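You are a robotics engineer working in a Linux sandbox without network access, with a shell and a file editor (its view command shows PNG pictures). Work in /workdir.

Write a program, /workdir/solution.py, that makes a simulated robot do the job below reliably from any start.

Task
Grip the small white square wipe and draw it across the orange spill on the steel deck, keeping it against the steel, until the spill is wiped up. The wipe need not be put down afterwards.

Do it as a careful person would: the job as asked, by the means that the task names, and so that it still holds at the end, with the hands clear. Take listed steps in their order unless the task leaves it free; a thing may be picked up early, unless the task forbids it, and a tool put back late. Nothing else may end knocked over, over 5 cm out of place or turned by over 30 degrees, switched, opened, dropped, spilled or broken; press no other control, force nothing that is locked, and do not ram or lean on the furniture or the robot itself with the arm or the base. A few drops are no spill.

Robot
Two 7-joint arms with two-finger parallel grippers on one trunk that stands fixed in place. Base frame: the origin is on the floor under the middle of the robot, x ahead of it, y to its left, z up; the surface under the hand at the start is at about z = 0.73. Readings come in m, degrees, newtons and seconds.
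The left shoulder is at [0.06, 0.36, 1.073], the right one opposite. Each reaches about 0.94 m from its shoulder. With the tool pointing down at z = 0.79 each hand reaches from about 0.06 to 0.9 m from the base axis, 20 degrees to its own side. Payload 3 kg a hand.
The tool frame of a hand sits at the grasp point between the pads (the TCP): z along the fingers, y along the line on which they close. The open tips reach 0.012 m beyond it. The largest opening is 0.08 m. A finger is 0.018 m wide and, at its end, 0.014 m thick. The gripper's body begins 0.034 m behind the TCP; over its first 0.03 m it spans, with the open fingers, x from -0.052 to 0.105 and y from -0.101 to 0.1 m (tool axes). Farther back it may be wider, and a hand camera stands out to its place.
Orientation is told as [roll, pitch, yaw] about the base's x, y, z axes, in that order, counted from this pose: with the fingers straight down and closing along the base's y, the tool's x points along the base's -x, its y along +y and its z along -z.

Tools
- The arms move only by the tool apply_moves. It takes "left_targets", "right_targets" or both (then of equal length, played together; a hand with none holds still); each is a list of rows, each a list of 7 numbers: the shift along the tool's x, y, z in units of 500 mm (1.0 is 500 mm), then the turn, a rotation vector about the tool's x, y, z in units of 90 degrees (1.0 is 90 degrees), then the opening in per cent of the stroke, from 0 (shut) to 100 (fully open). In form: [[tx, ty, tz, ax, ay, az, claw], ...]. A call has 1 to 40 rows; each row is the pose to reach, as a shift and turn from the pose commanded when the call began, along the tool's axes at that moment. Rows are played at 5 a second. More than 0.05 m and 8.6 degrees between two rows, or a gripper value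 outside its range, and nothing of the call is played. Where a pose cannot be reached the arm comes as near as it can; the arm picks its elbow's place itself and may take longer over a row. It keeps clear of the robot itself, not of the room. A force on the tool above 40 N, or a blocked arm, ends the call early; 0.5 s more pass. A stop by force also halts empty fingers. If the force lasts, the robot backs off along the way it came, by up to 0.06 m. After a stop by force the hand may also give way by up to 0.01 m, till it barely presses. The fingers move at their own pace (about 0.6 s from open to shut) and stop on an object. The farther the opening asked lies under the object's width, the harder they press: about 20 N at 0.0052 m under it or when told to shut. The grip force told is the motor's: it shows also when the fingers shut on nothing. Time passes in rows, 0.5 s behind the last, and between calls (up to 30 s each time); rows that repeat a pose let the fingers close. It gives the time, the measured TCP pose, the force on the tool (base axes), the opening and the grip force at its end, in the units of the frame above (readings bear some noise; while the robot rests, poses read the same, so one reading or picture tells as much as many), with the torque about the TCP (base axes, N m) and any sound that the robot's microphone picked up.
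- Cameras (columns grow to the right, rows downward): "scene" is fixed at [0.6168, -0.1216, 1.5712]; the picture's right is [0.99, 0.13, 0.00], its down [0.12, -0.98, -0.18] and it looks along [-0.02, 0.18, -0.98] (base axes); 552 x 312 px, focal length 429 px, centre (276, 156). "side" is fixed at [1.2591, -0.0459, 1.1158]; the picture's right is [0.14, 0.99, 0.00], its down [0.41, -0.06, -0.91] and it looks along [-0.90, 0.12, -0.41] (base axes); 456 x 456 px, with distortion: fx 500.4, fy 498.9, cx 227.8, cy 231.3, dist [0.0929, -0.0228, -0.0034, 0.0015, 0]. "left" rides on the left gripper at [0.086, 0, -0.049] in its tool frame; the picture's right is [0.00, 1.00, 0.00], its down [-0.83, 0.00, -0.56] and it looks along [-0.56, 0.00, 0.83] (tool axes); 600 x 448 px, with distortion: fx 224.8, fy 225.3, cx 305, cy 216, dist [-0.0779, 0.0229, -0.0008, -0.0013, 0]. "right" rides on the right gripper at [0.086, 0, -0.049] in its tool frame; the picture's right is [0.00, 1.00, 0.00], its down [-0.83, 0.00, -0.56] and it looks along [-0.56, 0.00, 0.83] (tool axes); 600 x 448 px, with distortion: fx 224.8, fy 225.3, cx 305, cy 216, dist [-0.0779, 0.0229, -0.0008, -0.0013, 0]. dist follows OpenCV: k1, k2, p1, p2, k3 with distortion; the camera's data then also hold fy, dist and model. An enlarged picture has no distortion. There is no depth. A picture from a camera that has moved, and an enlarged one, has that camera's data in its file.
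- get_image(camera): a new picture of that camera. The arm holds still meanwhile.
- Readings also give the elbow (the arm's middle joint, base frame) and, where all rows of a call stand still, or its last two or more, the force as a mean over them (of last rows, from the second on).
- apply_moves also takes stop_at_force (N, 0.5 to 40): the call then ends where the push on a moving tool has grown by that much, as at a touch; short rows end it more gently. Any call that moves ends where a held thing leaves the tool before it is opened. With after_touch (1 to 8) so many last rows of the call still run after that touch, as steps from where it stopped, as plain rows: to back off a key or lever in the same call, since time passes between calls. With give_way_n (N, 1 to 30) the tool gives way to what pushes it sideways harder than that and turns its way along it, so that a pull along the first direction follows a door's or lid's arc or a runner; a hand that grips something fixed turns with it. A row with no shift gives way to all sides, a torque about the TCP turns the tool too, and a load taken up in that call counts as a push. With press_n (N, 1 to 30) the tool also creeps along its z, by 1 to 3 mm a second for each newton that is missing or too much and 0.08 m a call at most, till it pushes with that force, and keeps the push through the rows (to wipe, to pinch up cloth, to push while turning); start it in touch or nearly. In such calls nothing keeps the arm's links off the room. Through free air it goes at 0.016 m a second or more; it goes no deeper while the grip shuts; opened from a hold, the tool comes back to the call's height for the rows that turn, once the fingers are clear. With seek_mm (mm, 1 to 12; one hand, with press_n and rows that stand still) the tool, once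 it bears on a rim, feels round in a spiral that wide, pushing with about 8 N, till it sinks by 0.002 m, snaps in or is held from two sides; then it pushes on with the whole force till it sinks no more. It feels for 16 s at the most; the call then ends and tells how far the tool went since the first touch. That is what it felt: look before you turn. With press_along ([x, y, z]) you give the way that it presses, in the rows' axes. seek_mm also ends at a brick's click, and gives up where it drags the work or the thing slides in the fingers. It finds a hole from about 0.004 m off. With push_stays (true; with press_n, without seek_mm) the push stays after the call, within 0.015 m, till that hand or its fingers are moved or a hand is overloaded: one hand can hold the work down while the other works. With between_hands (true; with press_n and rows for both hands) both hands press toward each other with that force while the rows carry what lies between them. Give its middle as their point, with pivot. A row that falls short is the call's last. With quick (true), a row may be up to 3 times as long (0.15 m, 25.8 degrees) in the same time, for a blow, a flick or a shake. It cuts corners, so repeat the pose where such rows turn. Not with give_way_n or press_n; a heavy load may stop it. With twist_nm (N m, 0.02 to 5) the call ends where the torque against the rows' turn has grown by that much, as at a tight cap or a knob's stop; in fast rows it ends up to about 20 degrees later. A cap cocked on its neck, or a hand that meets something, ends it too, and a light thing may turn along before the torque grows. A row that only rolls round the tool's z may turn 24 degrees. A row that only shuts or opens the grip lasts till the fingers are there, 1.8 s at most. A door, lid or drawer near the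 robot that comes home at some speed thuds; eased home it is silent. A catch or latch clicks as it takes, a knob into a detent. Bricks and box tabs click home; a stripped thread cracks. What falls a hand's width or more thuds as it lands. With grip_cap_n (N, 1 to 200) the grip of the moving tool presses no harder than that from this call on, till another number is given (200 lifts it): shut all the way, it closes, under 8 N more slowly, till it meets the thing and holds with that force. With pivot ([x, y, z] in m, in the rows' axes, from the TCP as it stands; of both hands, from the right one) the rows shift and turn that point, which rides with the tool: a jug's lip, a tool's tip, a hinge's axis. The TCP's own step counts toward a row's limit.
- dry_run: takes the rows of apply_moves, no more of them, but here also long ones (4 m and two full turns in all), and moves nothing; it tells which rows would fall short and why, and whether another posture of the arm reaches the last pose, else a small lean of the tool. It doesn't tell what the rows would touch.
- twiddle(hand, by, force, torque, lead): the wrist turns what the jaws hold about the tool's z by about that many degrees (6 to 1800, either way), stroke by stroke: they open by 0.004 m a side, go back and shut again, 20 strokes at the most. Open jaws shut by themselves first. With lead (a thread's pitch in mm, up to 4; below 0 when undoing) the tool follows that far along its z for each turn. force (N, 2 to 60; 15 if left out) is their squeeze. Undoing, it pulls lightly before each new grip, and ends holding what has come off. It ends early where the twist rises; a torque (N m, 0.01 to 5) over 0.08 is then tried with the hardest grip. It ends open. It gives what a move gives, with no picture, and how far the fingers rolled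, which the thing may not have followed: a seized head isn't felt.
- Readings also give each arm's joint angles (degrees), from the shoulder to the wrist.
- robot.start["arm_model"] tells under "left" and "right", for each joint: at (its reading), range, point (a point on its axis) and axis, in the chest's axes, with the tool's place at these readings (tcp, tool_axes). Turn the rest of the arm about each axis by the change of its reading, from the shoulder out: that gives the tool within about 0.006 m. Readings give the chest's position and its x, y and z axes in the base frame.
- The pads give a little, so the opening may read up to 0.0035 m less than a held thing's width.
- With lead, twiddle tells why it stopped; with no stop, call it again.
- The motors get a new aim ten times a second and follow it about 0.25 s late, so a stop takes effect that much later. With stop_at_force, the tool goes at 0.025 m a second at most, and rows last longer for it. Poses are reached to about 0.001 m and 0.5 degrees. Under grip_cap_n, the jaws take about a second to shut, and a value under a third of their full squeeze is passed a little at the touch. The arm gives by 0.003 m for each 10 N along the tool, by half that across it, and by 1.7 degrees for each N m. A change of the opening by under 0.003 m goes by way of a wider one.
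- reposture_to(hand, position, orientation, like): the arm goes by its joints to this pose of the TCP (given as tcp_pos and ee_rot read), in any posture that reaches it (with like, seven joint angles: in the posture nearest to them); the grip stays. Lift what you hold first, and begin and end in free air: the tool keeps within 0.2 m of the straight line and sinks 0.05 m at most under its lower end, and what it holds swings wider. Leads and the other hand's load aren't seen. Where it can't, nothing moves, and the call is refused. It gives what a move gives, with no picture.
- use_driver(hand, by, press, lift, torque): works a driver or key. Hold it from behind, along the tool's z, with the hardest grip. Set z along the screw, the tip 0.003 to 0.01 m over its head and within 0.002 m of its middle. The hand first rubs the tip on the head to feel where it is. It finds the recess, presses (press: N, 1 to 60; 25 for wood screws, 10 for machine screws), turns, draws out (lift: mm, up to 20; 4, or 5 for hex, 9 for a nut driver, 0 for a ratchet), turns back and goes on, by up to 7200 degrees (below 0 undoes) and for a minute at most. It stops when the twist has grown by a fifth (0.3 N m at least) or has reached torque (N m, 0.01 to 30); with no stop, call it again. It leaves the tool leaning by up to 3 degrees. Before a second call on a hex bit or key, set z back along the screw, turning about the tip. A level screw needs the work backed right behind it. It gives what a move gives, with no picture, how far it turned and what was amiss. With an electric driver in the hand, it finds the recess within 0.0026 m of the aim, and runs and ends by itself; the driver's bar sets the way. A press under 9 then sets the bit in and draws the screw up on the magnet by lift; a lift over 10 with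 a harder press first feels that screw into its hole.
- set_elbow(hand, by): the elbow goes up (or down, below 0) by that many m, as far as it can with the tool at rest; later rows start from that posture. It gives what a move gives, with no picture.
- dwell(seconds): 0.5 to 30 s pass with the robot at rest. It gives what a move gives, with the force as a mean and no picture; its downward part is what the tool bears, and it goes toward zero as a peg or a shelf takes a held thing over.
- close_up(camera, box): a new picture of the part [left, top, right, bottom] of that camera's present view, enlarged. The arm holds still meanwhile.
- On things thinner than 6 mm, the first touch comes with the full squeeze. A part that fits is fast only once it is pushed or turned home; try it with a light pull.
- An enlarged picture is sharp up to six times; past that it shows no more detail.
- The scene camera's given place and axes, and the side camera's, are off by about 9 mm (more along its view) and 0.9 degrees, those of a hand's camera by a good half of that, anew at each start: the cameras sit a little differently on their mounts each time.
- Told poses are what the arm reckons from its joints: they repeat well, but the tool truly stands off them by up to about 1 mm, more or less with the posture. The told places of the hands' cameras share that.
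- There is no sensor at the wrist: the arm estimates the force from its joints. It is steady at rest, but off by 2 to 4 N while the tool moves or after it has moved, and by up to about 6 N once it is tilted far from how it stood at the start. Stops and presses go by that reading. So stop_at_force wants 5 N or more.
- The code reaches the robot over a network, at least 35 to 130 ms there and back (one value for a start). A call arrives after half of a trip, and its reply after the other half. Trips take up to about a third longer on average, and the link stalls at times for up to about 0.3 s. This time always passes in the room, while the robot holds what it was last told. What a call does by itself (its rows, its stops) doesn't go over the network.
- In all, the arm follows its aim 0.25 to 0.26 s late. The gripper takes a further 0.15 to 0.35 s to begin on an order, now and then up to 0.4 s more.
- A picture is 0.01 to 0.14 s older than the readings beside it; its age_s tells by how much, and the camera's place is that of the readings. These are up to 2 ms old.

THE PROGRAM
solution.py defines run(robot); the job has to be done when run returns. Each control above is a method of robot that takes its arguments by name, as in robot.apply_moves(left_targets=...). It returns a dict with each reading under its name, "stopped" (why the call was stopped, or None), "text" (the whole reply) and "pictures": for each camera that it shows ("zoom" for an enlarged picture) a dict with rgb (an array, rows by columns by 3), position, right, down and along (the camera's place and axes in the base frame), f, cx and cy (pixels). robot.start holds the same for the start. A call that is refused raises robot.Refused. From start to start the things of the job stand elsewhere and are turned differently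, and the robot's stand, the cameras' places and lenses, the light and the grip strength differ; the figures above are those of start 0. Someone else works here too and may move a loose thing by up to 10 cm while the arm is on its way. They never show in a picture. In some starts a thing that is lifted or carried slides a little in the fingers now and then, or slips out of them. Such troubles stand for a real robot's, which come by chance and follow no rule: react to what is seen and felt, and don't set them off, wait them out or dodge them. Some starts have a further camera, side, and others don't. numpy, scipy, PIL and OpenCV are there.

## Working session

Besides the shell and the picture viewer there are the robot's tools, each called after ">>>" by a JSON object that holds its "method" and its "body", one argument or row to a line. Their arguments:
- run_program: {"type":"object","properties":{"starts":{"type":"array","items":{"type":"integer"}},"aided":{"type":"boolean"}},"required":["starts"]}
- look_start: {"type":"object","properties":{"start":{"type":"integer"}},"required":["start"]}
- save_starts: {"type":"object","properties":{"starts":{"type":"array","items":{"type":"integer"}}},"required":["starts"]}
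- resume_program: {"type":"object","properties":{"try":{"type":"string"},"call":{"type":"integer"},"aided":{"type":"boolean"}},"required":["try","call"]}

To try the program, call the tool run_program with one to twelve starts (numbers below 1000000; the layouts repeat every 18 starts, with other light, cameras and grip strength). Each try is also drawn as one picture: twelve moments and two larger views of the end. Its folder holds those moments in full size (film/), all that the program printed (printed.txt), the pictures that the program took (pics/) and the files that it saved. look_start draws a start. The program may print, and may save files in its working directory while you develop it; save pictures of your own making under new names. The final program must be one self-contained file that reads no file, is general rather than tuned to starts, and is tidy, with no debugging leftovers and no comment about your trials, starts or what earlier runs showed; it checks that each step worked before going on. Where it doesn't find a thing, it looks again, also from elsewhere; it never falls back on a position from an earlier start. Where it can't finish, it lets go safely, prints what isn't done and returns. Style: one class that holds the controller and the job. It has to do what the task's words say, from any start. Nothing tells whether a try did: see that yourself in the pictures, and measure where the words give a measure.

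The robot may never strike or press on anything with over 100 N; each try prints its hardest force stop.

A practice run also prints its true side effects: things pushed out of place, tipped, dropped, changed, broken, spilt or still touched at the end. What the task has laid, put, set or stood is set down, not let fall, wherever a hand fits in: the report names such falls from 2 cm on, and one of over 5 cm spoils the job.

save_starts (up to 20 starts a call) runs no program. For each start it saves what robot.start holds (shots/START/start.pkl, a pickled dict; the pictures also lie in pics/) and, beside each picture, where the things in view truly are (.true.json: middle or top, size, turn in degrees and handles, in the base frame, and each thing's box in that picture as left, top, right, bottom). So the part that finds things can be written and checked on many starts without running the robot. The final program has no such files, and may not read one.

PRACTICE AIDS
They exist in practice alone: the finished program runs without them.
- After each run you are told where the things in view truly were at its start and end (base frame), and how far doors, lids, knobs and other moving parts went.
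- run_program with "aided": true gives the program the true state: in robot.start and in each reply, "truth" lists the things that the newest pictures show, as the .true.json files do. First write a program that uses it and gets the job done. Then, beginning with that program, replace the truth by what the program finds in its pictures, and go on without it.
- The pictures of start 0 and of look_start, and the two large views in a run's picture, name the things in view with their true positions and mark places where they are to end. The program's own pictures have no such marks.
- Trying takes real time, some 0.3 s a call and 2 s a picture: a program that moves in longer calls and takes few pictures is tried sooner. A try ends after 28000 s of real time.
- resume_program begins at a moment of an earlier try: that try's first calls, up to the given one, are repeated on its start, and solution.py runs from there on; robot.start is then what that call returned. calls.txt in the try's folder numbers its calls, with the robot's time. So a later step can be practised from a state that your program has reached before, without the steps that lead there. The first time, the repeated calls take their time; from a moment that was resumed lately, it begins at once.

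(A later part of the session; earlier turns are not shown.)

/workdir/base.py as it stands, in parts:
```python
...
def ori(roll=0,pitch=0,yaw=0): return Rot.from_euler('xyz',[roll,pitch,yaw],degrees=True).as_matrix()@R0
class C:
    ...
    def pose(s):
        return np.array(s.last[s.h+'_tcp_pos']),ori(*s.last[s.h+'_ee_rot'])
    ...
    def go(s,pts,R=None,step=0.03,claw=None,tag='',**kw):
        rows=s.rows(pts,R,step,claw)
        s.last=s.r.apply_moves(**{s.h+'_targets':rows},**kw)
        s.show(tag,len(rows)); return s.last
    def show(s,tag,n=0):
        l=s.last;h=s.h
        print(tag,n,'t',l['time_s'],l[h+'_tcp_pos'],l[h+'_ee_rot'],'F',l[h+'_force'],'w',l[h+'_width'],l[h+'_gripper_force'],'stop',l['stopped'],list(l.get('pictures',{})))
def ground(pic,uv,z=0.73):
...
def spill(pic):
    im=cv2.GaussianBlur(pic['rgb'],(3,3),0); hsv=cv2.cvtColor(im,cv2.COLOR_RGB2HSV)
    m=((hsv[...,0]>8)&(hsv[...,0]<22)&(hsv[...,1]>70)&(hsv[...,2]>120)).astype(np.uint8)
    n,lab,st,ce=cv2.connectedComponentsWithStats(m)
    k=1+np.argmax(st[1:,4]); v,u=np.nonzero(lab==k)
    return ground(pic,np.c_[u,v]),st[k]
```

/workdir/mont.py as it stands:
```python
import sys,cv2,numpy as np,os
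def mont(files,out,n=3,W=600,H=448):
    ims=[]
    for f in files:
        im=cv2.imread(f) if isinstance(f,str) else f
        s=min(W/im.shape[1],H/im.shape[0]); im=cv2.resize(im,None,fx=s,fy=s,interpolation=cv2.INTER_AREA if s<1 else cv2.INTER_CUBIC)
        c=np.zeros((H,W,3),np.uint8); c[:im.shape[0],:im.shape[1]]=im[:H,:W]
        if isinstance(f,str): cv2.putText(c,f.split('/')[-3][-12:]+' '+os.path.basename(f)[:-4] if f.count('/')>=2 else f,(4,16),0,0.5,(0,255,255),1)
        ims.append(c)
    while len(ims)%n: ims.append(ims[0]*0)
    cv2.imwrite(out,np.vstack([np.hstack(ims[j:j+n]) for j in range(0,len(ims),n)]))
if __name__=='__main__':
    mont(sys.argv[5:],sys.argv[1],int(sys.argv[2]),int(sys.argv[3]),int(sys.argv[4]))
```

>>> {"method": "resume_program", "body": {
  "try": "002_start12",
  "call": 21,
  "aided": true
}}

```text
start 12: the program ran to its end; ended at 100 s after 34 calls; force stops 0; side effects: none; picture: runs/003_start12/film.png
truly, at the start (base frame, m): lint-free wipe middle [0.725, 0.037, 0.731], its own corners [[0.652, 0.116, 0.731], [0.648, -0.031, 0.732], [0.795, -0.039, 0.731], [0.799, 0.108, 0.731]], 100% lying open; pipette comb middle [0.7, 0.29, 0.815], turned -90.0 degrees; glass tube middle [0.7, -0.286, 0.788], turned -90.0 degrees; glass tube middle [0.7, -0.358, 0.788], turned -90.0 degrees; blue tube stand middle [0.7, -0.36, 0.755], turned -90.0 degrees; glass tube middle [0.853, -0.233, 1.01], turned -90.0 degrees; glass tube middle [0.853, -0.261, 1.01], turned -90.0 degrees; glass tube middle [0.853, -0.205, 1.01], turned -90.0 degrees; glass tube middle [0.853, -0.29, 1.01], turned -90.0 degrees; glass tube middle [0.853, -0.176, 1.01], turned -90.0 degrees; glass tube middle [0.853, -0.318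, 1.01], turned -90.0 degrees; glass tube middle [0.853, -0.148, 1.01], turned -90.0 degrees; hex key middle [0.771, -0.15, 0.732], turned -70.0 degrees; digital scale tare button middle [0.679, 0.495, 0.749], slid to -0.0 (shut 0.0, open 0.002); glass tube middle [0.855, -0.4, 0.955], turned -90.0 degrees; glass tube middle [0.855, -0.428, 0.955], turned -90.0 degrees
truly, at the end (base frame, m): lint-free wipe middle [0.721, 0.015, 0.739], its own corners [[0.7, 0.04, 0.731], [0.665, 0.017, 0.731], [0.797, 0.012, 0.731], [0.741, 0.025, 0.732]], 29% lying open; pipette comb middle [0.7, 0.29, 0.815], turned -90.0 degrees; glass tube middle [0.7, -0.286, 0.788], turned -90.0 degrees; glass tube middle [0.7, -0.358, 0.788], turned -90.0 degrees; blue tube stand middle [0.7, -0.36, 0.755], turned -90.0 degrees; glass tube middle [0.853, -0.233, 1.01], turned -90.0 degrees; glass tube middle [0.853, -0.261, 1.01], turned -90.0 degrees; glass tube middle [0.853, -0.205, 1.01], turned -90.0 degrees; glass tube middle [0.853, -0.29, 1.01], turned -90.0 degrees; glass tube middle [0.853, -0.176, 1.01], turned -90.0 degrees; glass tube middle [0.853, -0.318, 1.01], turned -90.0 degrees; glass tube middle [0.853, -0.148, 1.01], turned -90.0 degrees; hex key middle [0.771, -0.15, 0.732], turned -70.0 degrees; glass tube middle [0.855, -0.4, 0.955], turned -90.0 degrees; glass tube middle [0.855, -0.428, 0.955], turned -90.0 degrees; glass tube middle [0.886, -0.4, 0.955], turned -90.0 degrees
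truly, parts that move: digital scale tare button slides from 0 (shut) to 2 (open) mm: -0 at the start, -0 to -0 on the way, -0 at the end
to 10 t 48.1 [0.5801, 0.014, 0.7554] [0.0, 0.1, -0.1] F [0.3, 0.6, 2.1] w 0.0025 31.0 stop None []
touch 8 t 49.9 [0.58, 0.0137, 0.7471] [0.0, 0.2, -0.1] F [-0.1, -0.8, 2.6] w 0.0025 30.9 stop stopped in row 6 (left hand): the force on the tool changed by as much as was asked; the commanded pose now lies on the row's line, as far along as the tool got []
wipe 31 t 56.6 [0.5787, -0.0663, 0.7464] [0.1, -0.4, 0.2] F [-1.4, 0.0, 5.2] w 0.0025 31.3 stop None []
away 14 t 60.0 [0.47, 0.181, 0.8883] [0.0, 0.0, 0.3] F [1.7, 0.8, -1.0] w 0.0025 30.6 stop None []
to 10 t 62.7 [0.578, 0.0133, 0.7562] [-0.1, 0.0, -0.2] F [-0.2, 1.6, 1.7] w 0.0025 31.3 stop None []
touch 8 t 64.4 [0.5795, 0.0136, 0.748] [-0.1, 0.0, -0.2] F [-1.4, 0.4, 3.2] w 0.0025 31.2 stop stopped in row 6 (left hand): the force on the tool changed by as much as was asked; the commanded pose now lies on the row's line, as far along as the tool got []
wipe 31 t 71.2 [0.5783, -0.0664, 0.7472] [0.1, 0.2, 0.3] F [-1.2, 0.4, 6.4] w 0.0025 31.1 stop None []
away 14 t 74.5 [0.4702, 0.1804, 0.887] [0.1, 0.1, -0.2] F [-1.6, -1.7, -0.7] w 0.0025 30.6 stop None []
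to 10 t 77.3 [0.58, 0.0139, 0.7563] [0.1, 0.1, -0.2] F [1.4, -1.4, 0.9] w 0.0025 30.5 stop None []
touch 8 t 79.1 [0.5802, 0.0145, 0.7482] [-0.2, -0.1, 0.1] F [1.6, -0.8, 3.0] w 0.0025 30.6 stop stopped in row 6 (left hand): the force on the tool changed by as much as was asked; the commanded pose now lies on the row's line, as far along as the tool got []
wipe 31 t 85.8 [0.5787, -0.0665, 0.7477] [-0.1, -0.1, 0.1] F [-2.1, 0.2, 7.3] w 0.0025 31.4 stop None []
away 14 t 89.2 [0.4701, 0.1795, 0.8888] [0.3, 0.0, 0.1] F [0.3, -1.5, 1.3] w 0.0025 31.0 stop None []
back 14 t 92.7 [0.7199, 0.0364, 0.761] [-0.1, -0.2, 0.0] F [-1.2, -0.2, 0.9] w 0.0025 30.8 stop None []
touch 11 t 94.7 [0.7198, 0.0367, 0.7485] [0.0, -0.1, 0.0] F [0.7, -0.3, 2.6] w 0.0025 31.0 stop stopped in row 7 (left hand): the force on the tool changed by as much as was asked; the commanded pose now lies on the row's line, as far along as the tool got []
open 4 t 96.0 [0.7195, 0.037, 0.7489] [0.0, -0.1, 0.0] F [1.2, 0.2, 0.5] w 0.0564 0.1 stop None []
away 13 t 99.9 [0.552, 0.1995, 0.9515] [0.0, 0.4, 0.0] F [0.4, 1.1, 1.2] w 0.0564 0.1 stop None []
```

```bash
cd /workdir; ls runs/003_start12/pics/*.png; python3 mont.py view/m.png 3 600 400 $(ls runs/003_start12/pics/*zoom.png runs/003_start12/pics/*right.png | grep -v 000_)
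```

```text
runs/003_start12/pics/027_zoom.png
runs/003_start12/pics/028_right.png
runs/003_start12/pics/031_zoom.png
runs/003_start12/pics/032_right.png
runs/003_start12/pics/038_zoom.png
runs/003_start12/pics/039_right.png
runs/003_start12/pics/040_left.png
runs/003_start12/pics/047_zoom.png
runs/003_start12/pics/048_right.png
runs/003_start12/pics/049_left.png
runs/003_start12/pics/056_zoom.png
runs/003_start12/pics/057_right.png
runs/003_start12/pics/058_left.png
runs/003_start12/pics/065_zoom.png
runs/003_start12/pics/066_right.png
runs/003_start12/pics/067_left.png
runs/003_start12/pics/068_scene.png
```

View /workdir/view/m.png

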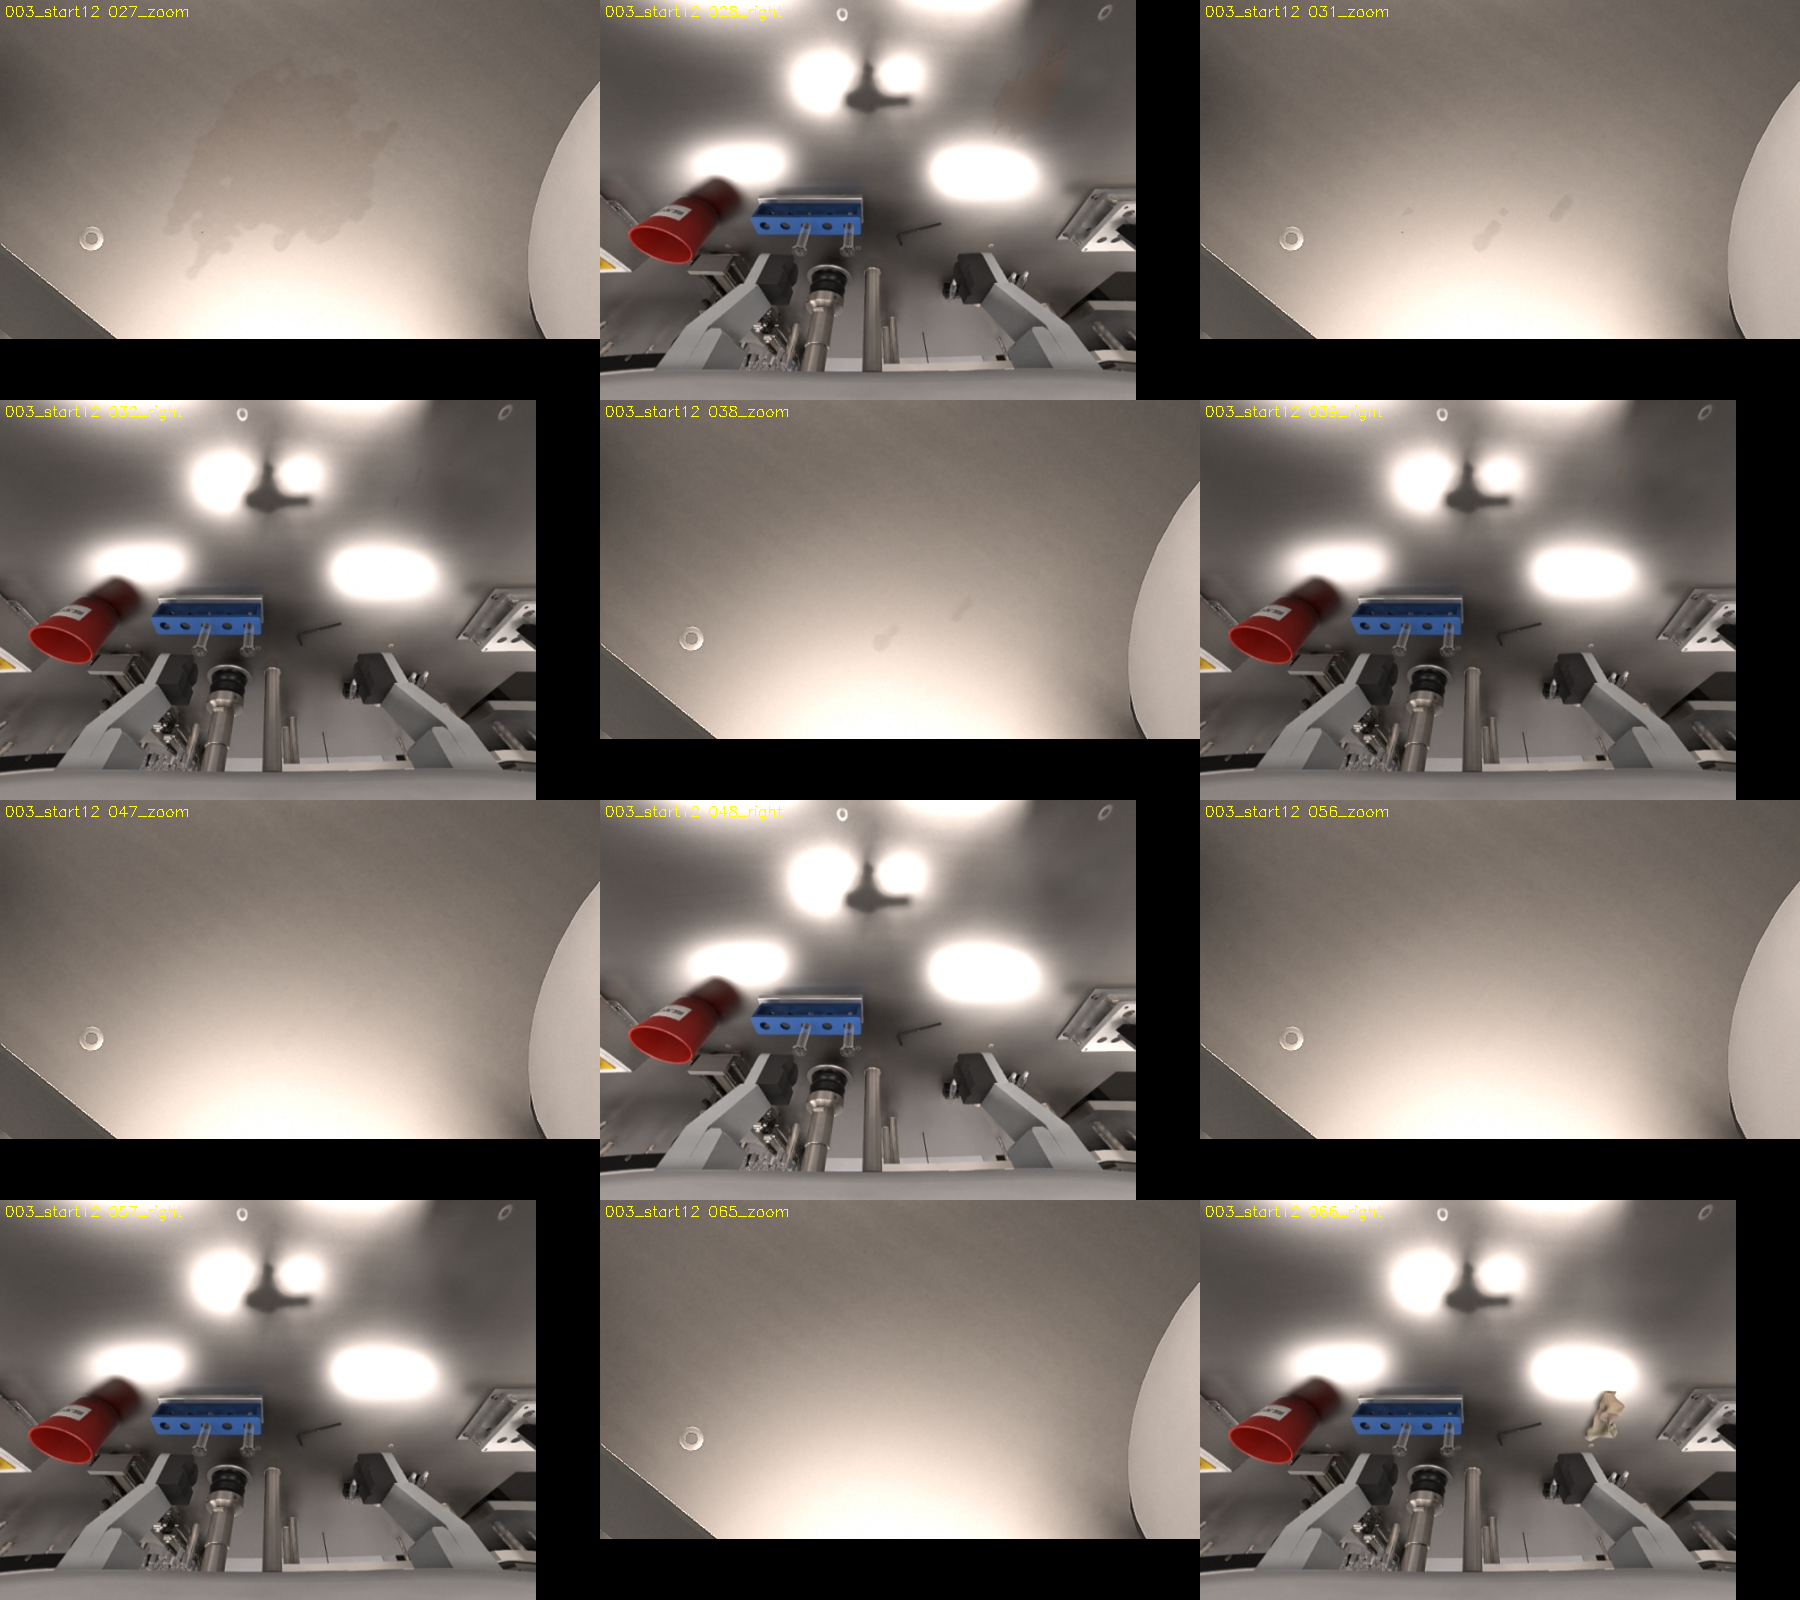

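```bash
cd /workdir; cat > ortho.py <<'EOF'
import numpy as np, cv2, pickle, json, glob
def project(pic,P):
    d=P-pic['position']; z=d@pic['along']; zz=np.maximum(z,1e-3)
    x=d@pic['right']/zz; y=d@pic['down']/zz
    k1,k2,p1,p2,k3=pic.get('dist',np.zeros(5)); r2=x*x+y*y; g=1+r2*(k1+r2*(k2+r2*k3))
    u=pic['cx']+pic['f']*(x*g+2*p1*x*y+p2*(r2+2*x*x)); v=pic['cy']+pic.get('fy',pic['f'])*(y*g+p1*(r2+2*y*y)+2*p2*x*y)
    h,w=pic['rgb'].shape[:2]
    return u,v,(z>0.02)&(r2<4)&(u>=1)&(u<w-2)&(v>=1)&(v<h-2)
def ortho(pic,x0=0.35,x1=1.1,y0=-0.4,y1=0.45,res=0.002,z=0.731):
    X,Y=np.meshgrid(np.arange(x0,x1,res),np.arange(y0,y1,res),indexing='ij')
    u,v,ok=project(pic,np.dstack([X,Y,0*X+z]))
    im=cv2.remap(pic['rgb'],u.astype(np.float32),v.astype(np.float32),cv2.INTER_LINEAR); im[~ok]=0
    return im,ok
def load(f):
    p=json.load(open(f[:-4]+'.json')); p={k:(np.array(v) if isinstance(v,list) else v) for k,v in p.items()}
    p['rgb']=cv2.imread(f)[:,:,::-1].copy(); return p
EOF
python3 -c "
from ortho import *
rows=[]
for i in [0,3,8,9,14]:
    s=pickle.load(open(f'shots/{i}/start.pkl','rb'))
    rows.append(np.hstack([ortho(s['pictures'][c])[0][::-1,::-1,::-1] for c in ['scene','left','right','side']]))
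cv2.imwrite('view/m.png',np.vstack(rows))
"
```

```text
(no output)
```

View /workdir/view/m.png

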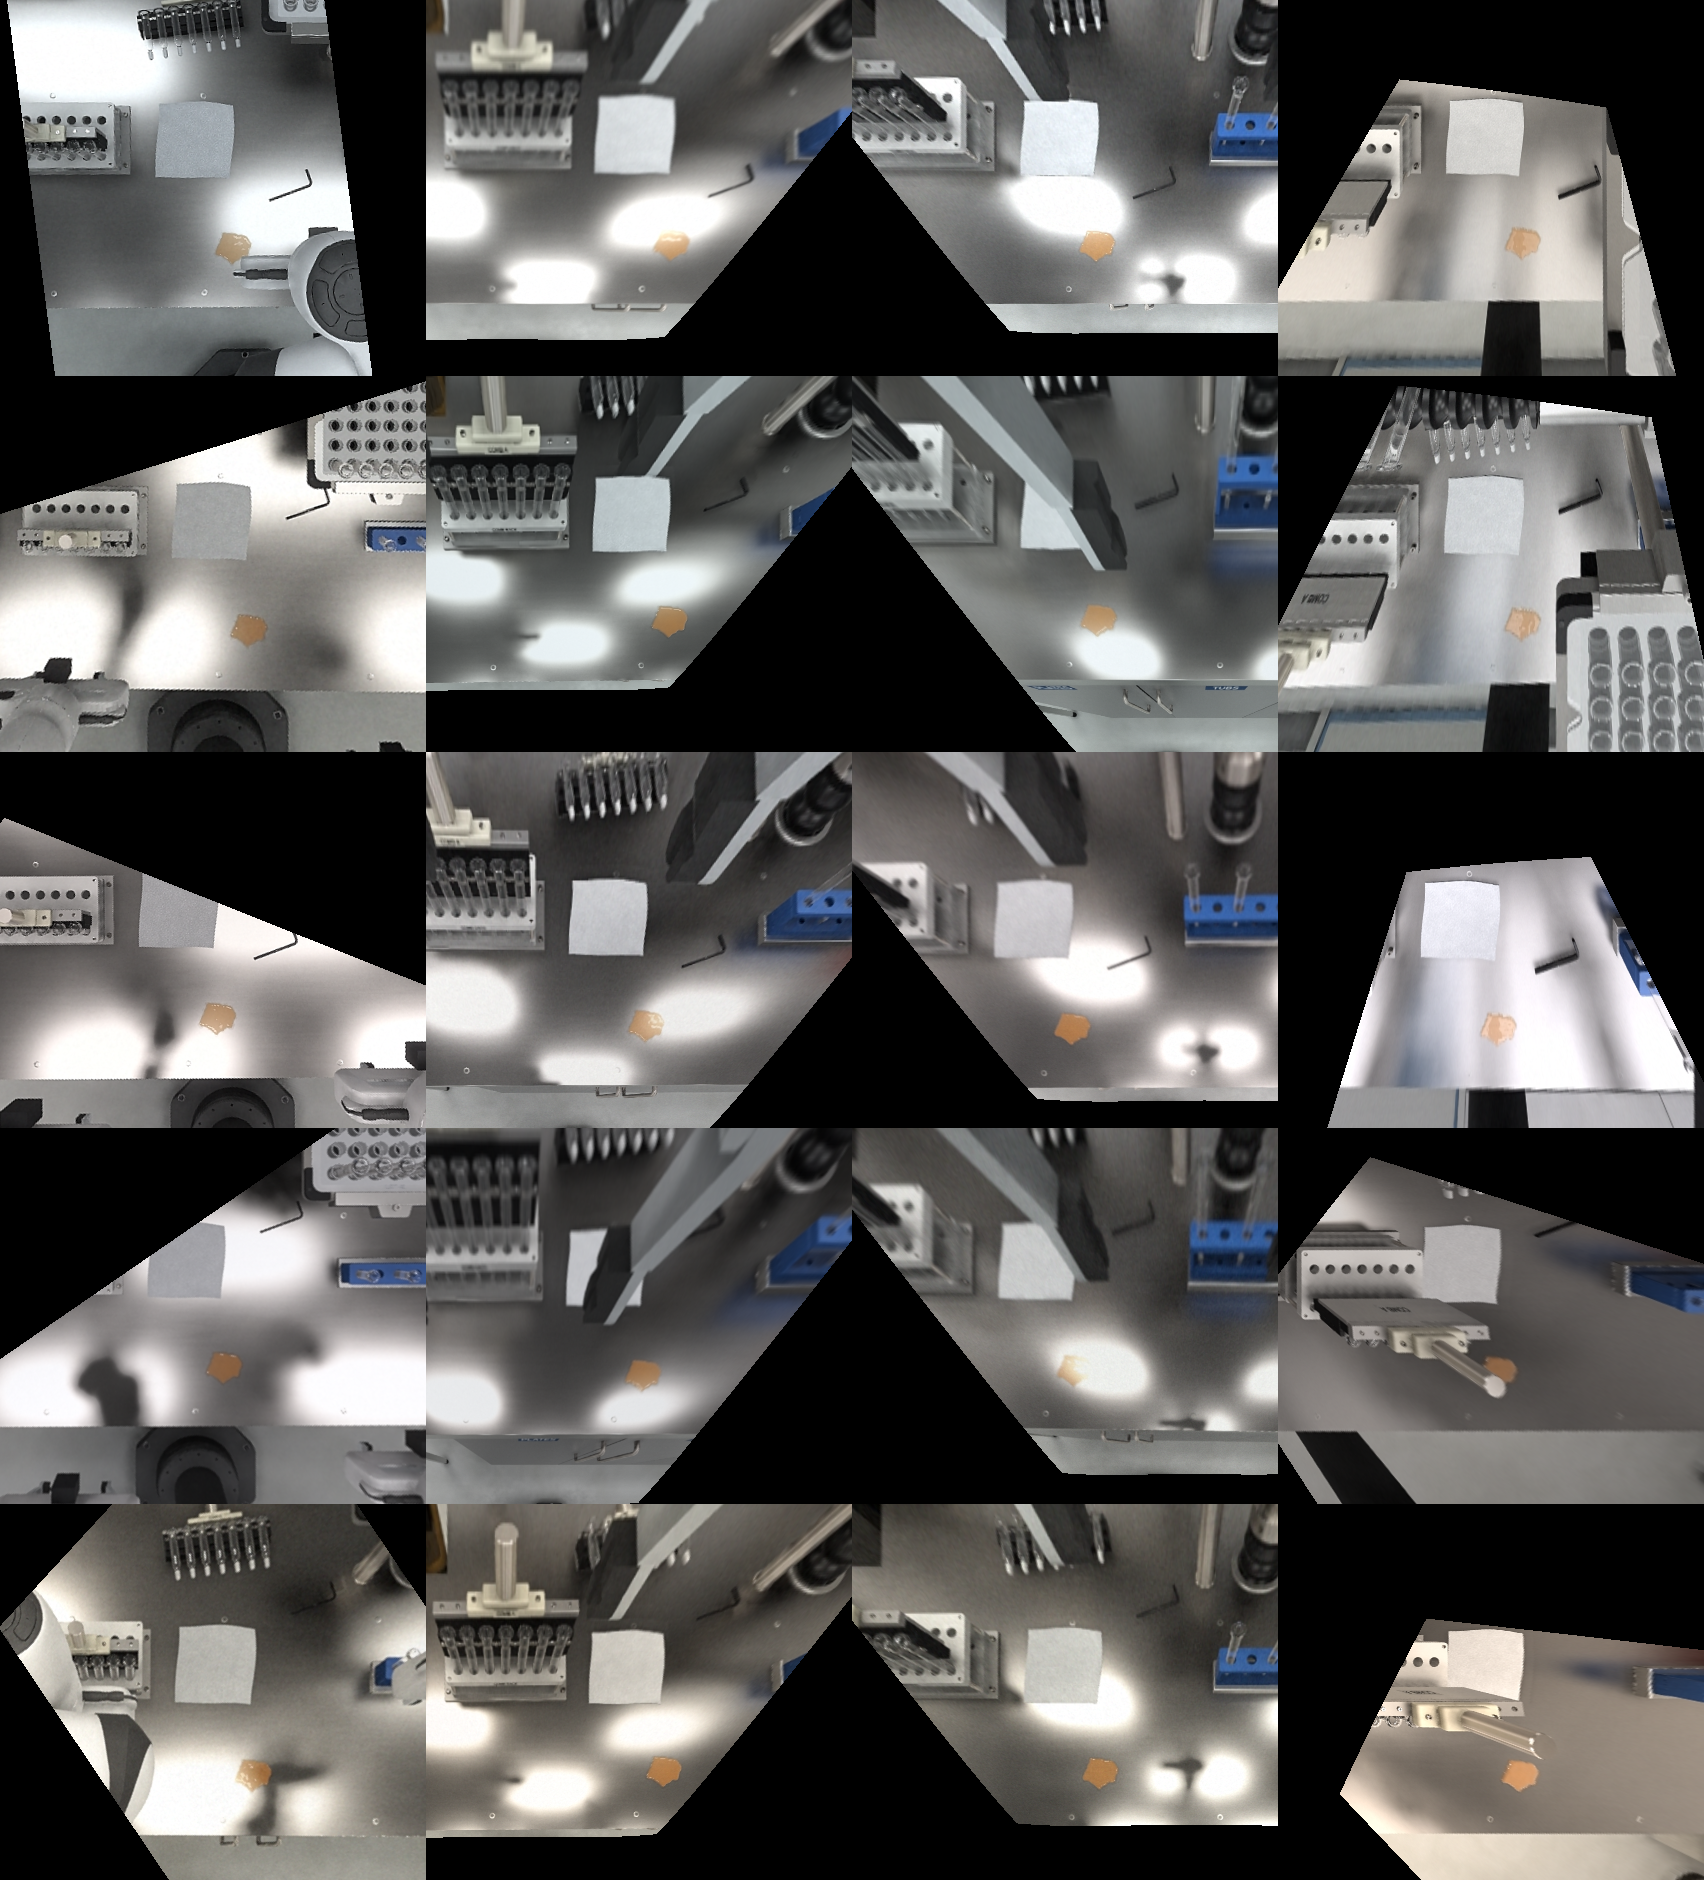

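```bash
cd /workdir; cat > exp3.py <<'EOF'
def tw(r):
    t=r.get('truth',[]); t=t['things'] if isinstance(t,dict) else t
    w=[x for x in t if 'wipe' in x['name']]
    return w[0] if w else None
def run(robot):
    st=robot.start
    W=np.array(tw(st)['centre']); W0=W.copy()
    P,box=spill(st['pictures']['scene']); S=P.mean(0); print('spill',S.round(3),'wipe',W)
    cx,cy=box[0]+box[2]//2,box[1]+box[3]//2; box=[int(cx-70),int(cy-40),int(cx+70),int(cy+40)]
    hand='left' if W[1]>0 else 'right'; sg=1 if hand=='left' else -1; other='right' if hand=='left' else 'left'
    c=C(robot,hand); o=C(robot,other)
    sh=np.array([0.06,0.36*sg,1.073])
    p,_=o.pose(); o.go([[p[0],p[1],max(p[2],1.0)],[0.48,-sg*0.34,1.0]],ori(),tag='park'); c.last=o.last
    def plan(W):
        for back,t in [(0,0),(0.015,0),(0.015,5),(0.025,8),(0.035,10),(0.045,12),(0.05,15)]:
            d=(W-sh)[:2]; d/=np.linalg.norm(d); g=np.r_[W[:2]-d*back,0.744]
            R=ori(0,-t,np.degrees(np.arctan2(d[1],d[0])))
            wr=g+R@np.array([0.088,0,-0.207])
            if np.linalg.norm(wr-sh)<0.70: break
        print('plan',back,t,np.linalg.norm(wr-sh)); return g,R
    def look(tag):
        r=robot.get_image(camera=hand); w=tw(r); print(tag,r['time_s'],w and (w['centre'],w['lies_open'],w['top_z'])); return None if w is None else np.array(w['centre'])
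    p,_=c.pose(); g,R=plan(W)
    c.go([[p[0],p[1],max(p[2],0.98)],[S[0]+0.06,W[1],0.96]],ori(),tag='survey'); look('survey'); robot.get_image(camera='scene')
    for k in range(4):
        c.go([g+R@np.array([0.0,0,-0.13])],R,claw=65,tag='hover'); W2=look('hover')
        if W2 is not None and np.linalg.norm(W2-W)>0.01:
            print('MOVED',W2-W); W=W2; g,R=plan(W); continue
        c.go([g+R@np.array([0,0,-0.03])],R,tag='low'); W2=look('low')
        if W2 is not None and np.linalg.norm(W2-W)>0.01:
            print('MOVED low',W2-W); W=W2; g,R=plan(W); continue
        break
    c.go([g-[0,0,0.015]],R,step=0.003,stop_at_force=6,tag='touch'); look('touch')
    p,_=c.pose(); c.go([p]*3,press_n=6,tag='press')
    p,_=c.pose(); c.go([p]*3,press_n=6,claw=0,tag='pinch'); look('pinch')
    p,_=c.pose(); z=p[2]
    c.go([p+R@np.array([0,0,-0.06])],R,step=0.015,tag='lift'); look('lift')
    R=ori(0,0,np.degrees(np.arctan2(S[1]-sh[1],S[0]-sh[0]))*0.5)
    for k in range(2):
        c.go([[S[0]+0.06,S[1]+0.04,z+0.06],[S[0]+0.06,S[1]+0.04,z+0.015]],R,tag='to')
        c.go([[S[0]+0.06,S[1]+0.04,z-0.01]],R,step=0.003,stop_at_force=6,tag='touch')
        p,_=c.pose(); zz=p[2]
        pts=[]
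        for j,y in enumerate([0.04,0.013,-0.013,-0.04]):
            xs=[0.06,-0.055] if j%2==0 else [-0.055,0.06]
            pts+=[[S[0]+x,S[1]+y,zz] for x in xs]
        c.go(pts,R,step=0.016,press_n=6,tag='wipe')
        p,_=c.pose()
        c.go([p+[0,0,0.09],[S[0],S[1]+0.25*sg,0.84]],R,tag='away'); look('away')
        robot.close_up(camera='scene',box=box); robot.get_image(camera=other)
    g,R=plan(W0-[0.04,0,0])
    c.go([[S[0]+0.03,S[1]+0.06*sg,0.84],g+[0,0,0.07],g+[0,0,0.02]],R,tag='back')
    c.go([g-[0,0,0.01]],R,step=0.003,stop_at_force=6,tag='touch')
    p,_=c.pose()
    c.go([p+[0,0,0.002]]*3,R,claw=65,tag='open')
    c.go([p+R@np.array([0,0,-0.13])],R,tag='up'); look('up')
    c.go([[S[0]+0.06,W[1],0.96]],ori(),tag='survey'); look('survey')
    c.go([[S[0],0.25*sg,0.98]],ori(),claw=0,tag='home'); look('home'); robot.get_image(camera='scene')
EOF
cat base.py exp3.py > solution.py
```

```text
(no output)
```

>>> {"method": "run_program", "body": {
  "starts": [0,2,3,5,7,9],
  "aided": true
}}

```text
start 0: the program crashed; ended at 5 s after 3 calls; force stops 0; side effects: none; picture: runs/004_start0/film.png
truly, at the start (base frame, m): lint-free wipe middle [0.825, 0.037, 0.731], its own corners [[0.752, 0.116, 0.731], [0.748, -0.032, 0.732], [0.895, -0.039, 0.731], [0.899, 0.108, 0.731]], 100% lying open; pipette comb middle [0.8, 0.29, 0.815], turned -90.0 degrees; hex key middle [0.734, -0.15, 0.732], turned -70.0 degrees; glass tube middle [0.8, -0.286, 0.788], turned -90.0 degrees; glass tube middle [0.8, -0.358, 0.788], turned -90.0 degrees; glass tube middle [0.953, -0.176, 1.01], turned -90.0 degrees; glass tube middle [0.953, -0.148, 1.01], turned -90.0 degrees; blue tube stand middle [0.8, -0.36, 0.755], turned -90.0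 degrees; digital scale tare button middle [0.779, 0.495, 0.749], slid to -0.0 (shut 0.0, open 0.002); glass tube middle [0.955, -0.4, 0.955], turned -90.0 degrees; multiwell plate middle [1.031, -0.233, 0.989], turned -90.0 degrees
truly, at the end (base frame, m): lint-free wipe middle [0.825, 0.037, 0.731], its own corners [[0.752, 0.116, 0.731], [0.748, -0.032, 0.732], [0.895, -0.039, 0.731], [0.899, 0.108, 0.731]], 100% lying open; hex key middle [0.734, -0.15, 0.732], turned -70.0 degrees; pipette comb middle [0.8, 0.29, 0.815], turned -90.0 degrees; glass tube middle [0.953, -0.148, 1.01], turned -90.0 degrees; glass tube middle [0.953, -0.176, 1.01], turned -90.0 degrees; glass tube middle [0.8, -0.358, 0.788], turned -90.0 degrees; glass tube middle [0.8, -0.286, 0.788], turned -90.0 degrees; blue tube stand middle [0.8, -0.36, 0.755], turned -90.0 degrees
truly, parts that move: digital scale tare button slides from 0 (shut) to 2 (open) mm: -0 at the start, -0 to -0 on the way, -0 at the end
spill [ 0.601 -0.008  0.73 ] wipe [0.825 0.037 0.731]
park 8 t 2.2 [0.4798, -0.3398, 1.0002] [0.1, -0.1, 0.0] F [1.0, 4.1, -2.8] w 0.0802 0.1 stop None []
plan 0.035 10 0.6872844502144353
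survey 11 t 5.0 [0.6603, 0.0366, 0.9606] [0.1, 0.0, 0.0] F [0.6, 2.6, 1.5] w 0.0802 0.1 stop None []
Traceback (most recent call last):
  File "solution.py", line 67, in run
    c.go([[p[0],p[1],max(p[2],0.98)],[S[0]+0.06,W[1],0.96]],ori(),tag='survey'); look('survey'); robot.get_image(camera='scene')
                                                                                 ~~~~^^^^^^^^^^
  File "solution.py", line 65, in look
    r=robot.get_image(camera=hand); w=tw(r); print(tag,r['time_s'],w and (w['centre'],w['lies_open'],w['top_z'])); return None if w is None else np.array(w['centre'])
                                                       ~^^^^^^^^^^
KeyError: 'time_s'

start 2: the program crashed; ended at 5 s after 3 calls; force stops 0; side effects: none; picture: runs/004_start2/film.png
truly, at the start (base frame, m): lint-free wipe middle [0.825, -0.013, 0.731], its own corners [[0.752, 0.066, 0.731], [0.748, -0.081, 0.732], [0.895, -0.089, 0.731], [0.899, 0.058, 0.731]], 100% lying open; pipette comb middle [0.8, 0.24, 0.815], turned -90.0 degrees; glass tube middle [0.8, -0.336, 0.788], turned -90.0 degrees; glass tube middle [0.8, -0.408, 0.788], turned -90.0 degrees; hex key middle [0.832, -0.2, 0.732], turned -70.0 degrees; blue tube stand middle [0.8, -0.41, 0.755], turned -90.0 degrees; glass tube middle [0.953, -0.226, 1.01], turned -90.0 degrees
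truly, at the end (base frame, m): lint-free wipe middle [0.825, -0.013, 0.731], its own corners [[0.752, 0.066, 0.731], [0.748, -0.081, 0.732], [0.895, -0.089, 0.731], [0.899, 0.058, 0.731]], 100% lying open; pipette comb middle [0.8, 0.24, 0.815], turned -90.0 degrees; hex key middle [0.832, -0.2, 0.732], turned -70.0 degrees; glass tube middle [0.953, -0.198, 1.01], turned -90.0 degrees; glass tube middle [0.953, -0.226, 1.01], turned -90.0 degrees; glass tube middle [0.953, -0.255, 1.01], turned -90.0 degrees; glass tube middle [0.8, -0.336, 0.788], turned -90.0 degrees; glass tube middle [0.953, -0.283, 1.01], turned -90.0 degrees; digital scale tare button middle [0.779, 0.445, 0.749], slid to -0.0 (shut 0.0, open 0.002); glass tube middle [0.953, -0.311, 1.01], turned -90.0 degrees; pipette comb middle [1.065, -0.009, 0.751], turned -82.0 degrees; glass tube middle [0.8, -0.408, 0.788], turned -90.0 degrees
truly, parts that move: digital scale tare button slides from 0 (shut) to 2 (open) mm: -0 at the start, -0 to -0 on the way, -0 at the end
spill [ 0.61  -0.079  0.73 ] wipe [ 0.825 -0.013  0.731]
park 9 t 2.4 [0.48, 0.3401, 1.0004] [-0.1, -0.1, -0.1] F [0.4, 0.2, 1.0] w 0.08 0.1 stop None []
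plan 0.035 10 0.6967105061287028
survey 11 t 5.2 [0.6699, -0.0128, 0.9593] [-0.1, 0.1, 0.0] F [0.2, -0.9, 1.0] w 0.08 0.1 stop None []
Traceback (most recent call last):
  File "solution.py", line 67, in run
    c.go([[p[0],p[1],max(p[2],0.98)],[S[0]+0.06,W[1],0.96]],ori(),tag='survey'); look('survey'); robot.get_image(camera='scene')
                                                                                 ~~~~^^^^^^^^^^
  File "solution.py", line 65, in look
    r=robot.get_image(camera=hand); w=tw(r); print(tag,r['time_s'],w and (w['centre'],w['lies_open'],w['top_z'])); return None if w is None else np.array(w['centre'])
                                                       ~^^^^^^^^^^
KeyError: 'time_s'

start 3: the program crashed; ended at 5 s after 3 calls; force stops 0; side effects: none; picture: runs/004_start3/film.png
truly, at the start (base frame, m): lint-free wipe middle [0.825, 0.037, 0.731], its own corners [[0.752, 0.116, 0.731], [0.748, -0.031, 0.732], [0.895, -0.039, 0.731], [0.899, 0.108, 0.731]], 100% lying open; pipette comb middle [0.8, 0.29, 0.815], turned -90.0 degrees; glass tube middle [0.8, -0.286, 0.788], turned -90.0 degrees; digital scale tare button middle [0.779, 0.495, 0.749], slid to -0.0 (shut 0.0, open 0.002); glass tube middle [0.8, -0.358, 0.788], turned -90.0 degrees; blue tube stand middle [0.8, -0.36, 0.755], turned -90.0 degrees; hex key middle [0.862, -0.15, 0.732], turned -70.0 degrees; digital scale middle [0.865, 0.55, 0.739], turned -90.0 degrees
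truly, at the end (base frame, m): lint-free wipe middle [0.825, 0.037, 0.731], its own corners [[0.752, 0.116, 0.731], [0.748, -0.031, 0.732], [0.895, -0.039, 0.731], [0.899, 0.108, 0.731]], 100% lying open; pipette comb middle [0.8, 0.29, 0.815], turned -90.0 degrees; glass tube middle [0.953, -0.148, 1.01], turned -90.0 degrees; hex key middle [0.862, -0.15, 0.732], turned -70.0 degrees; glass tube middle [0.953, -0.176, 1.01], turned -90.0 degrees; glass tube middle [0.8, -0.358, 0.788], turned -90.0 degrees; glass tube middle [0.8, -0.286, 0.788], turned -90.0 degrees; glass tube middle [0.953, -0.205, 1.01], turned -90.0 degrees; glass tube middle [0.953, -0.233, 1.01], turned -90.0 degrees; blue tube stand middle [0.8, -0.36, 0.755], turned -90.0 degrees; glass tube middle [0.953, -0.261, 1.01], turned -90.0 degrees; glass tube middle [0.953, -0.29, 1.01], turned -90.0 degrees
truly, parts that move: digital scale tare button slides from 0 (shut) to 2 (open) mm: -0 at the start, -0 to -0 on the way, -0 at the end
spill [ 0.594 -0.048  0.73 ] wipe [0.825 0.037 0.731]
park 7 t 2.0 [0.4798, -0.3399, 0.9998] [0.1, 0.0, 0.0] F [0.3, 0.5, -1.7] w 0.0802 0.0 stop None []
plan 0.035 10 0.6872844502144353
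survey 9 t 4.4 [0.6536, 0.0363, 0.9595] [0.1, 0.1, 0.1] F [1.8, 0.8, 0.1] w 0.0802 0.0 stop None []
Traceback (most recent call last):
  File "solution.py", line 67, in run
    c.go([[p[0],p[1],max(p[2],0.98)],[S[0]+0.06,W[1],0.96]],ori(),tag='survey'); look('survey'); robot.get_image(camera='scene')
                                                                                 ~~~~^^^^^^^^^^
  File "solution.py", line 65, in look
    r=robot.get_image(camera=hand); w=tw(r); print(tag,r['time_s'],w and (w['centre'],w['lies_open'],w['top_z'])); return None if w is None else np.array(w['centre'])
                                                       ~^^^^^^^^^^
KeyError: 'time_s'

start 5: the program crashed; ended at 5 s after 3 calls; force stops 0; side effects: none; picture: runs/004_start5/film.png
truly, at the start (base frame, m): lint-free wipe middle [0.725, 0.087, 0.731], its own corners [[0.652, 0.166, 0.731], [0.648, 0.018, 0.732], [0.795, 0.011, 0.731], [0.799, 0.158, 0.731]], 100% lying open; glass tube middle [0.7, -0.236, 0.788], turned -90.0 degrees; glass tube middle [0.7, -0.308, 0.788], turned -90.0 degrees; glass tube middle [0.853, -0.212, 1.01], turned -90.0 degrees; glass tube middle [0.853, -0.183, 1.01], turned -90.0 degrees; blue tube stand middle [0.7, -0.31, 0.755], turned -90.0 degrees; hex key middle [0.634, -0.1, 0.732], turned -70.0 degrees; glass tube middle [0.853, -0.155, 1.01], turned -90.0 degrees; glass tube middle [0.853, -0.126, 1.01], turned -90.0 degrees; glass tube middle [0.853, -0.098, 1.01], turned -90.0 degrees; glass tube middle [0.855, -0.35, 0.955], turned -90.0 degrees; glass tube middle [0.855, -0.378, 0.955], turned -90.0 degrees; glass tube middle [0.886, -0.35, 0.955], turned -90.0 degrees; glass tube middle [0.886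, -0.379, 0.955], turned -90.0 degrees; multiwell plate middle [0.931, -0.183, 0.989], turned -90.0 degrees; pipette comb middle [0.7, 0.34, 0.815], turned -90.0 degrees
truly, at the end (base frame, m): lint-free wipe middle [0.725, 0.087, 0.731], its own corners [[0.652, 0.166, 0.731], [0.648, 0.018, 0.732], [0.795, 0.011, 0.731], [0.799, 0.158, 0.731]], 100% lying open; glass tube middle [0.7, -0.308, 0.788], turned -90.0 degrees; hex key middle [0.634, -0.1, 0.732], turned -70.0 degrees; glass tube middle [0.7, -0.236, 0.788], turned -90.0 degrees; pipette comb middle [0.7, 0.34, 0.815], turned -90.0 degrees; blue tube stand middle [0.7, -0.31, 0.755], turned -90.0 degrees; glass tube middle [0.853, -0.098, 1.01], turned -90.0 degrees; glass tube middle [0.853, -0.126, 1.01], turned -90.0 degrees; glass tube middle [0.855, -0.35, 0.955], turned -90.0 degrees; glass tube middle [0.855, -0.378, 0.955], turned -90.0 degrees; glass tube middle [0.855, -0.407, 0.955], turned -90.0 degrees; glass tube middle [0.853, -0.155, 1.01], turned -90.0 degrees; glass tube middle [0.855, -0.435, 0.955], turned -90.0 degrees; reject pot middle [0.715, -0.55, 0.773], turned -90.0 degrees; glass tube middle [0.855, -0.464, 0.955], turned -90.0 degrees; glass tube middle [0.853, -0.183, 1.01], turned -90.0 degrees
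spill [0.498 0.01  0.73 ] wipe [0.725 0.087 0.731]
park 9 t 2.4 [0.4799, -0.34, 0.9992] [0.1, -0.1, 0.0] F [1.0, 0.7, 0.5] w 0.08 0.1 stop None []
plan 0 0 0.6425444247088516
survey 8 t 4.6 [0.5579, 0.0867, 0.9607] [0.1, 0.1, 0.0] F [-0.4, 0.6, -0.1] w 0.08 0.1 stop None []
Traceback (most recent call last):
  File "solution.py", line 67, in run
    c.go([[p[0],p[1],max(p[2],0.98)],[S[0]+0.06,W[1],0.96]],ori(),tag='survey'); look('survey'); robot.get_image(camera='scene')
                                                                                 ~~~~^^^^^^^^^^
  File "solution.py", line 65, in look
    r=robot.get_image(camera=hand); w=tw(r); print(tag,r['time_s'],w and (w['centre'],w['lies_open'],w['top_z'])); return None if w is None else np.array(w['centre'])
                                                       ~^^^^^^^^^^
KeyError: 'time_s'

start 7: the program crashed; ended at 5 s after 3 calls; force stops 0; side effects: none; picture: runs/004_start7/film.png
truly, at the start (base frame, m): lint-free wipe middle [0.775, -0.013, 0.731], its own corners [[0.702, 0.066, 0.731], [0.698, -0.082, 0.732], [0.845, -0.089, 0.731], [0.849, 0.058, 0.731]], 100% lying open; glass tube middle [0.75, -0.336, 0.788], turned -90.0 degrees; glass tube middle [0.75, -0.408, 0.788], turned -90.0 degrees; pipette comb middle [0.75, 0.24, 0.815], turned -90.0 degrees; blue tube stand middle [0.75, -0.41, 0.755], turned -90.0 degrees; hex key middle [0.775, -0.2, 0.732], turned -70.0 degrees; digital scale tare button middle [0.729, 0.445, 0.749], slid to -0.0 (shut 0.0, open 0.002); reject pot middle [0.765, -0.65, 0.773], turned -90.0 degrees; plate carrier middle [0.981, -0.409, 0.968], turned to 0.0 degrees (shut 0.0, open 180.0)
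truly, at the end (base frame, m): lint-free wipe middle [0.775, -0.013, 0.731], its own corners [[0.702, 0.066, 0.731], [0.698, -0.082, 0.732], [0.845, -0.089, 0.731], [0.849, 0.058, 0.731]], 100% lying open; pipette comb middle [0.75, 0.24, 0.815], turned -90.0 degrees; hex key middle [0.775, -0.2, 0.732], turned -70.0 degrees; digital scale tare button middle [0.729, 0.445, 0.749], slid to -0.0 (shut 0.0, open 0.002); glass tube middle [0.75, -0.336, 0.788], turned -90.0 degrees; glass tube middle [0.75, -0.408, 0.788], turned -90.0 degrees
truly, parts that move: digital scale tare button slides from 0 (shut) to 2 (open) mm: -0 at the start, -0 to -0 on the way, -0 at the end; plate carrier turns from 0 (shut) to 180 (open) degrees: 0 at the start, 0 to 0 on the way, 0 at the end
spill [ 0.551 -0.091  0.73 ] wipe [ 0.775 -0.013  0.731]
park 6 t 1.8 [0.4801, 0.3402, 0.9995] [-0.1, -0.1, 0.0] F [3.0, -0.8, 0.7] w 0.08 0.0 stop None []
plan 0.015 5 0.68655619285011
survey 13 t 5.0 [0.6116, -0.013, 0.9603] [-0.1, 0.1, -0.1] F [0.2, -0.5, 1.4] w 0.08 0.0 stop None []
Traceback (most recent call last):
  File "solution.py", line 67, in run
    c.go([[p[0],p[1],max(p[2],0.98)],[S[0]+0.06,W[1],0.96]],ori(),tag='survey'); look('survey'); robot.get_image(camera='scene')
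                                                                                 ~~~~^^^^^^^^^^
  File "solution.py", line 65, in look
    r=robot.get_image(camera=hand); w=tw(r); print(tag,r['time_s'],w and (w['centre'],w['lies_open'],w['top_z'])); return None if w is None else np.array(w['centre'])
                                                       ~^^^^^^^^^^
KeyError: 'time_s'

start 9: the program crashed; ended at 5 s after 3 calls; force stops 0; side effects: none; picture: runs/004_start9/film.png
truly, at the start (base frame, m): lint-free wipe middle [0.825, 0.087, 0.731], its own corners [[0.752, 0.166, 0.731], [0.748, 0.019, 0.732], [0.895, 0.011, 0.731], [0.899, 0.158, 0.731]], 100% lying open; glass tube middle [0.8, -0.236, 0.788], turned -90.0 degrees; glass tube middle [0.8, -0.308, 0.788], turned -90.0 degrees; blue tube stand middle [0.8, -0.31, 0.755], turned -90.0 degrees; pipette comb middle [0.8, 0.34, 0.815], turned -90.0 degrees; glass tube middle [0.953, -0.211, 1.01], turned -90.0 degrees; glass tube middle [0.953, -0.24, 1.01], turned -90.0 degrees; glass tube middle [0.953, -0.183, 1.01], turned -90.0 degrees; glass tube middle [0.953, -0.268, 1.01], turned -90.0 degrees; glass tube middle [0.953, -0.155, 1.01], turned -90.0 degrees; hex key middle [0.912, -0.1, 0.732], turned -70.0 degrees; glass tube middle [0.953, -0.126, 1.01], turned -90.0 degrees; glass tube middle [0.953, -0.098, 1.01], turned -90.0 degrees
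truly, at the end (base frame, m): lint-free wipe middle [0.825, 0.087, 0.731], its own corners [[0.752, 0.166, 0.731], [0.748, 0.019, 0.732], [0.895, 0.011, 0.731], [0.899, 0.158, 0.731]], 100% lying open; pipette comb middle [0.8, 0.34, 0.815], turned -90.0 degrees; glass tube middle [0.953, -0.098, 1.01], turned -90.0 degrees; glass tube middle [0.953, -0.126, 1.01], turned -90.0 degrees; glass tube middle [0.953, -0.155, 1.01], turned -90.0 degrees; hex key middle [0.912, -0.1, 0.732], turned -70.0 degrees; glass tube middle [0.8, -0.308, 0.788], turned -90.0 degrees; glass tube middle [0.8, -0.236, 0.788], turned -90.0 degrees; glass tube middle [0.953, -0.183, 1.01], turned -90.0 degrees; glass tube middle [0.953, -0.211, 1.01], turned -90.0 degrees; blue tube stand middle [0.8, -0.31, 0.755], turned -90.0 degrees; glass tube middle [0.953, -0.24, 1.01], turned -90.0 degrees; pipette comb middle [1.065, 0.091, 0.751], turned -82.0 degrees; multiwell plate middle [1.031, -0.183, 0.989], turned -90.0 degrees; glass tube middle [0.953, -0.268, 1.01], turned -90.0 degrees
spill [0.624 0.003 0.73 ] wipe [0.825 0.087 0.731]
park 8 t 2.2 [0.48, -0.3401, 0.9998] [0.1, -0.1, 0.1] F [2.6, 2.1, -1.4] w 0.08 0.1 stop None []
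plan 0.025 8 0.684989748115634
survey 12 t 5.2 [0.6832, 0.0869, 0.96] [0.1, 0.1, 0.0] F [-1.0, 0.1, 0.4] w 0.08 0.0 stop None []
Traceback (most recent call last):
  File "solution.py", line 67, in run
    c.go([[p[0],p[1],max(p[2],0.98)],[S[0]+0.06,W[1],0.96]],ori(),tag='survey'); look('survey'); robot.get_image(camera='scene')
                                                                                 ~~~~^^^^^^^^^^
  File "solution.py", line 65, in look
    r=robot.get_image(camera=hand); w=tw(r); print(tag,r['time_s'],w and (w['centre'],w['lies_open'],w['top_z'])); return None if w is None else np.array(w['centre'])
                                                       ~^^^^^^^^^^
KeyError: 'time_s'
```

```bash
cd /workdir; sed -i "s/print(tag,r\['time_s'\],w and/print('  truth',tag,w and/" exp3.py
sed -i "s/l\['stopped'\],list(l.get('pictures',{})))/(l['stopped'] or '')[:110])/" base.py
# send the logs to a file so the tool reply stays short
sed -i "s/^def run(robot):/def run(robot):\n    import sys; sys.stdout=open('log.txt','w',buffering=1)/" exp3.py
cat base.py exp3.py > solution.py
```

```text
(no output)
```

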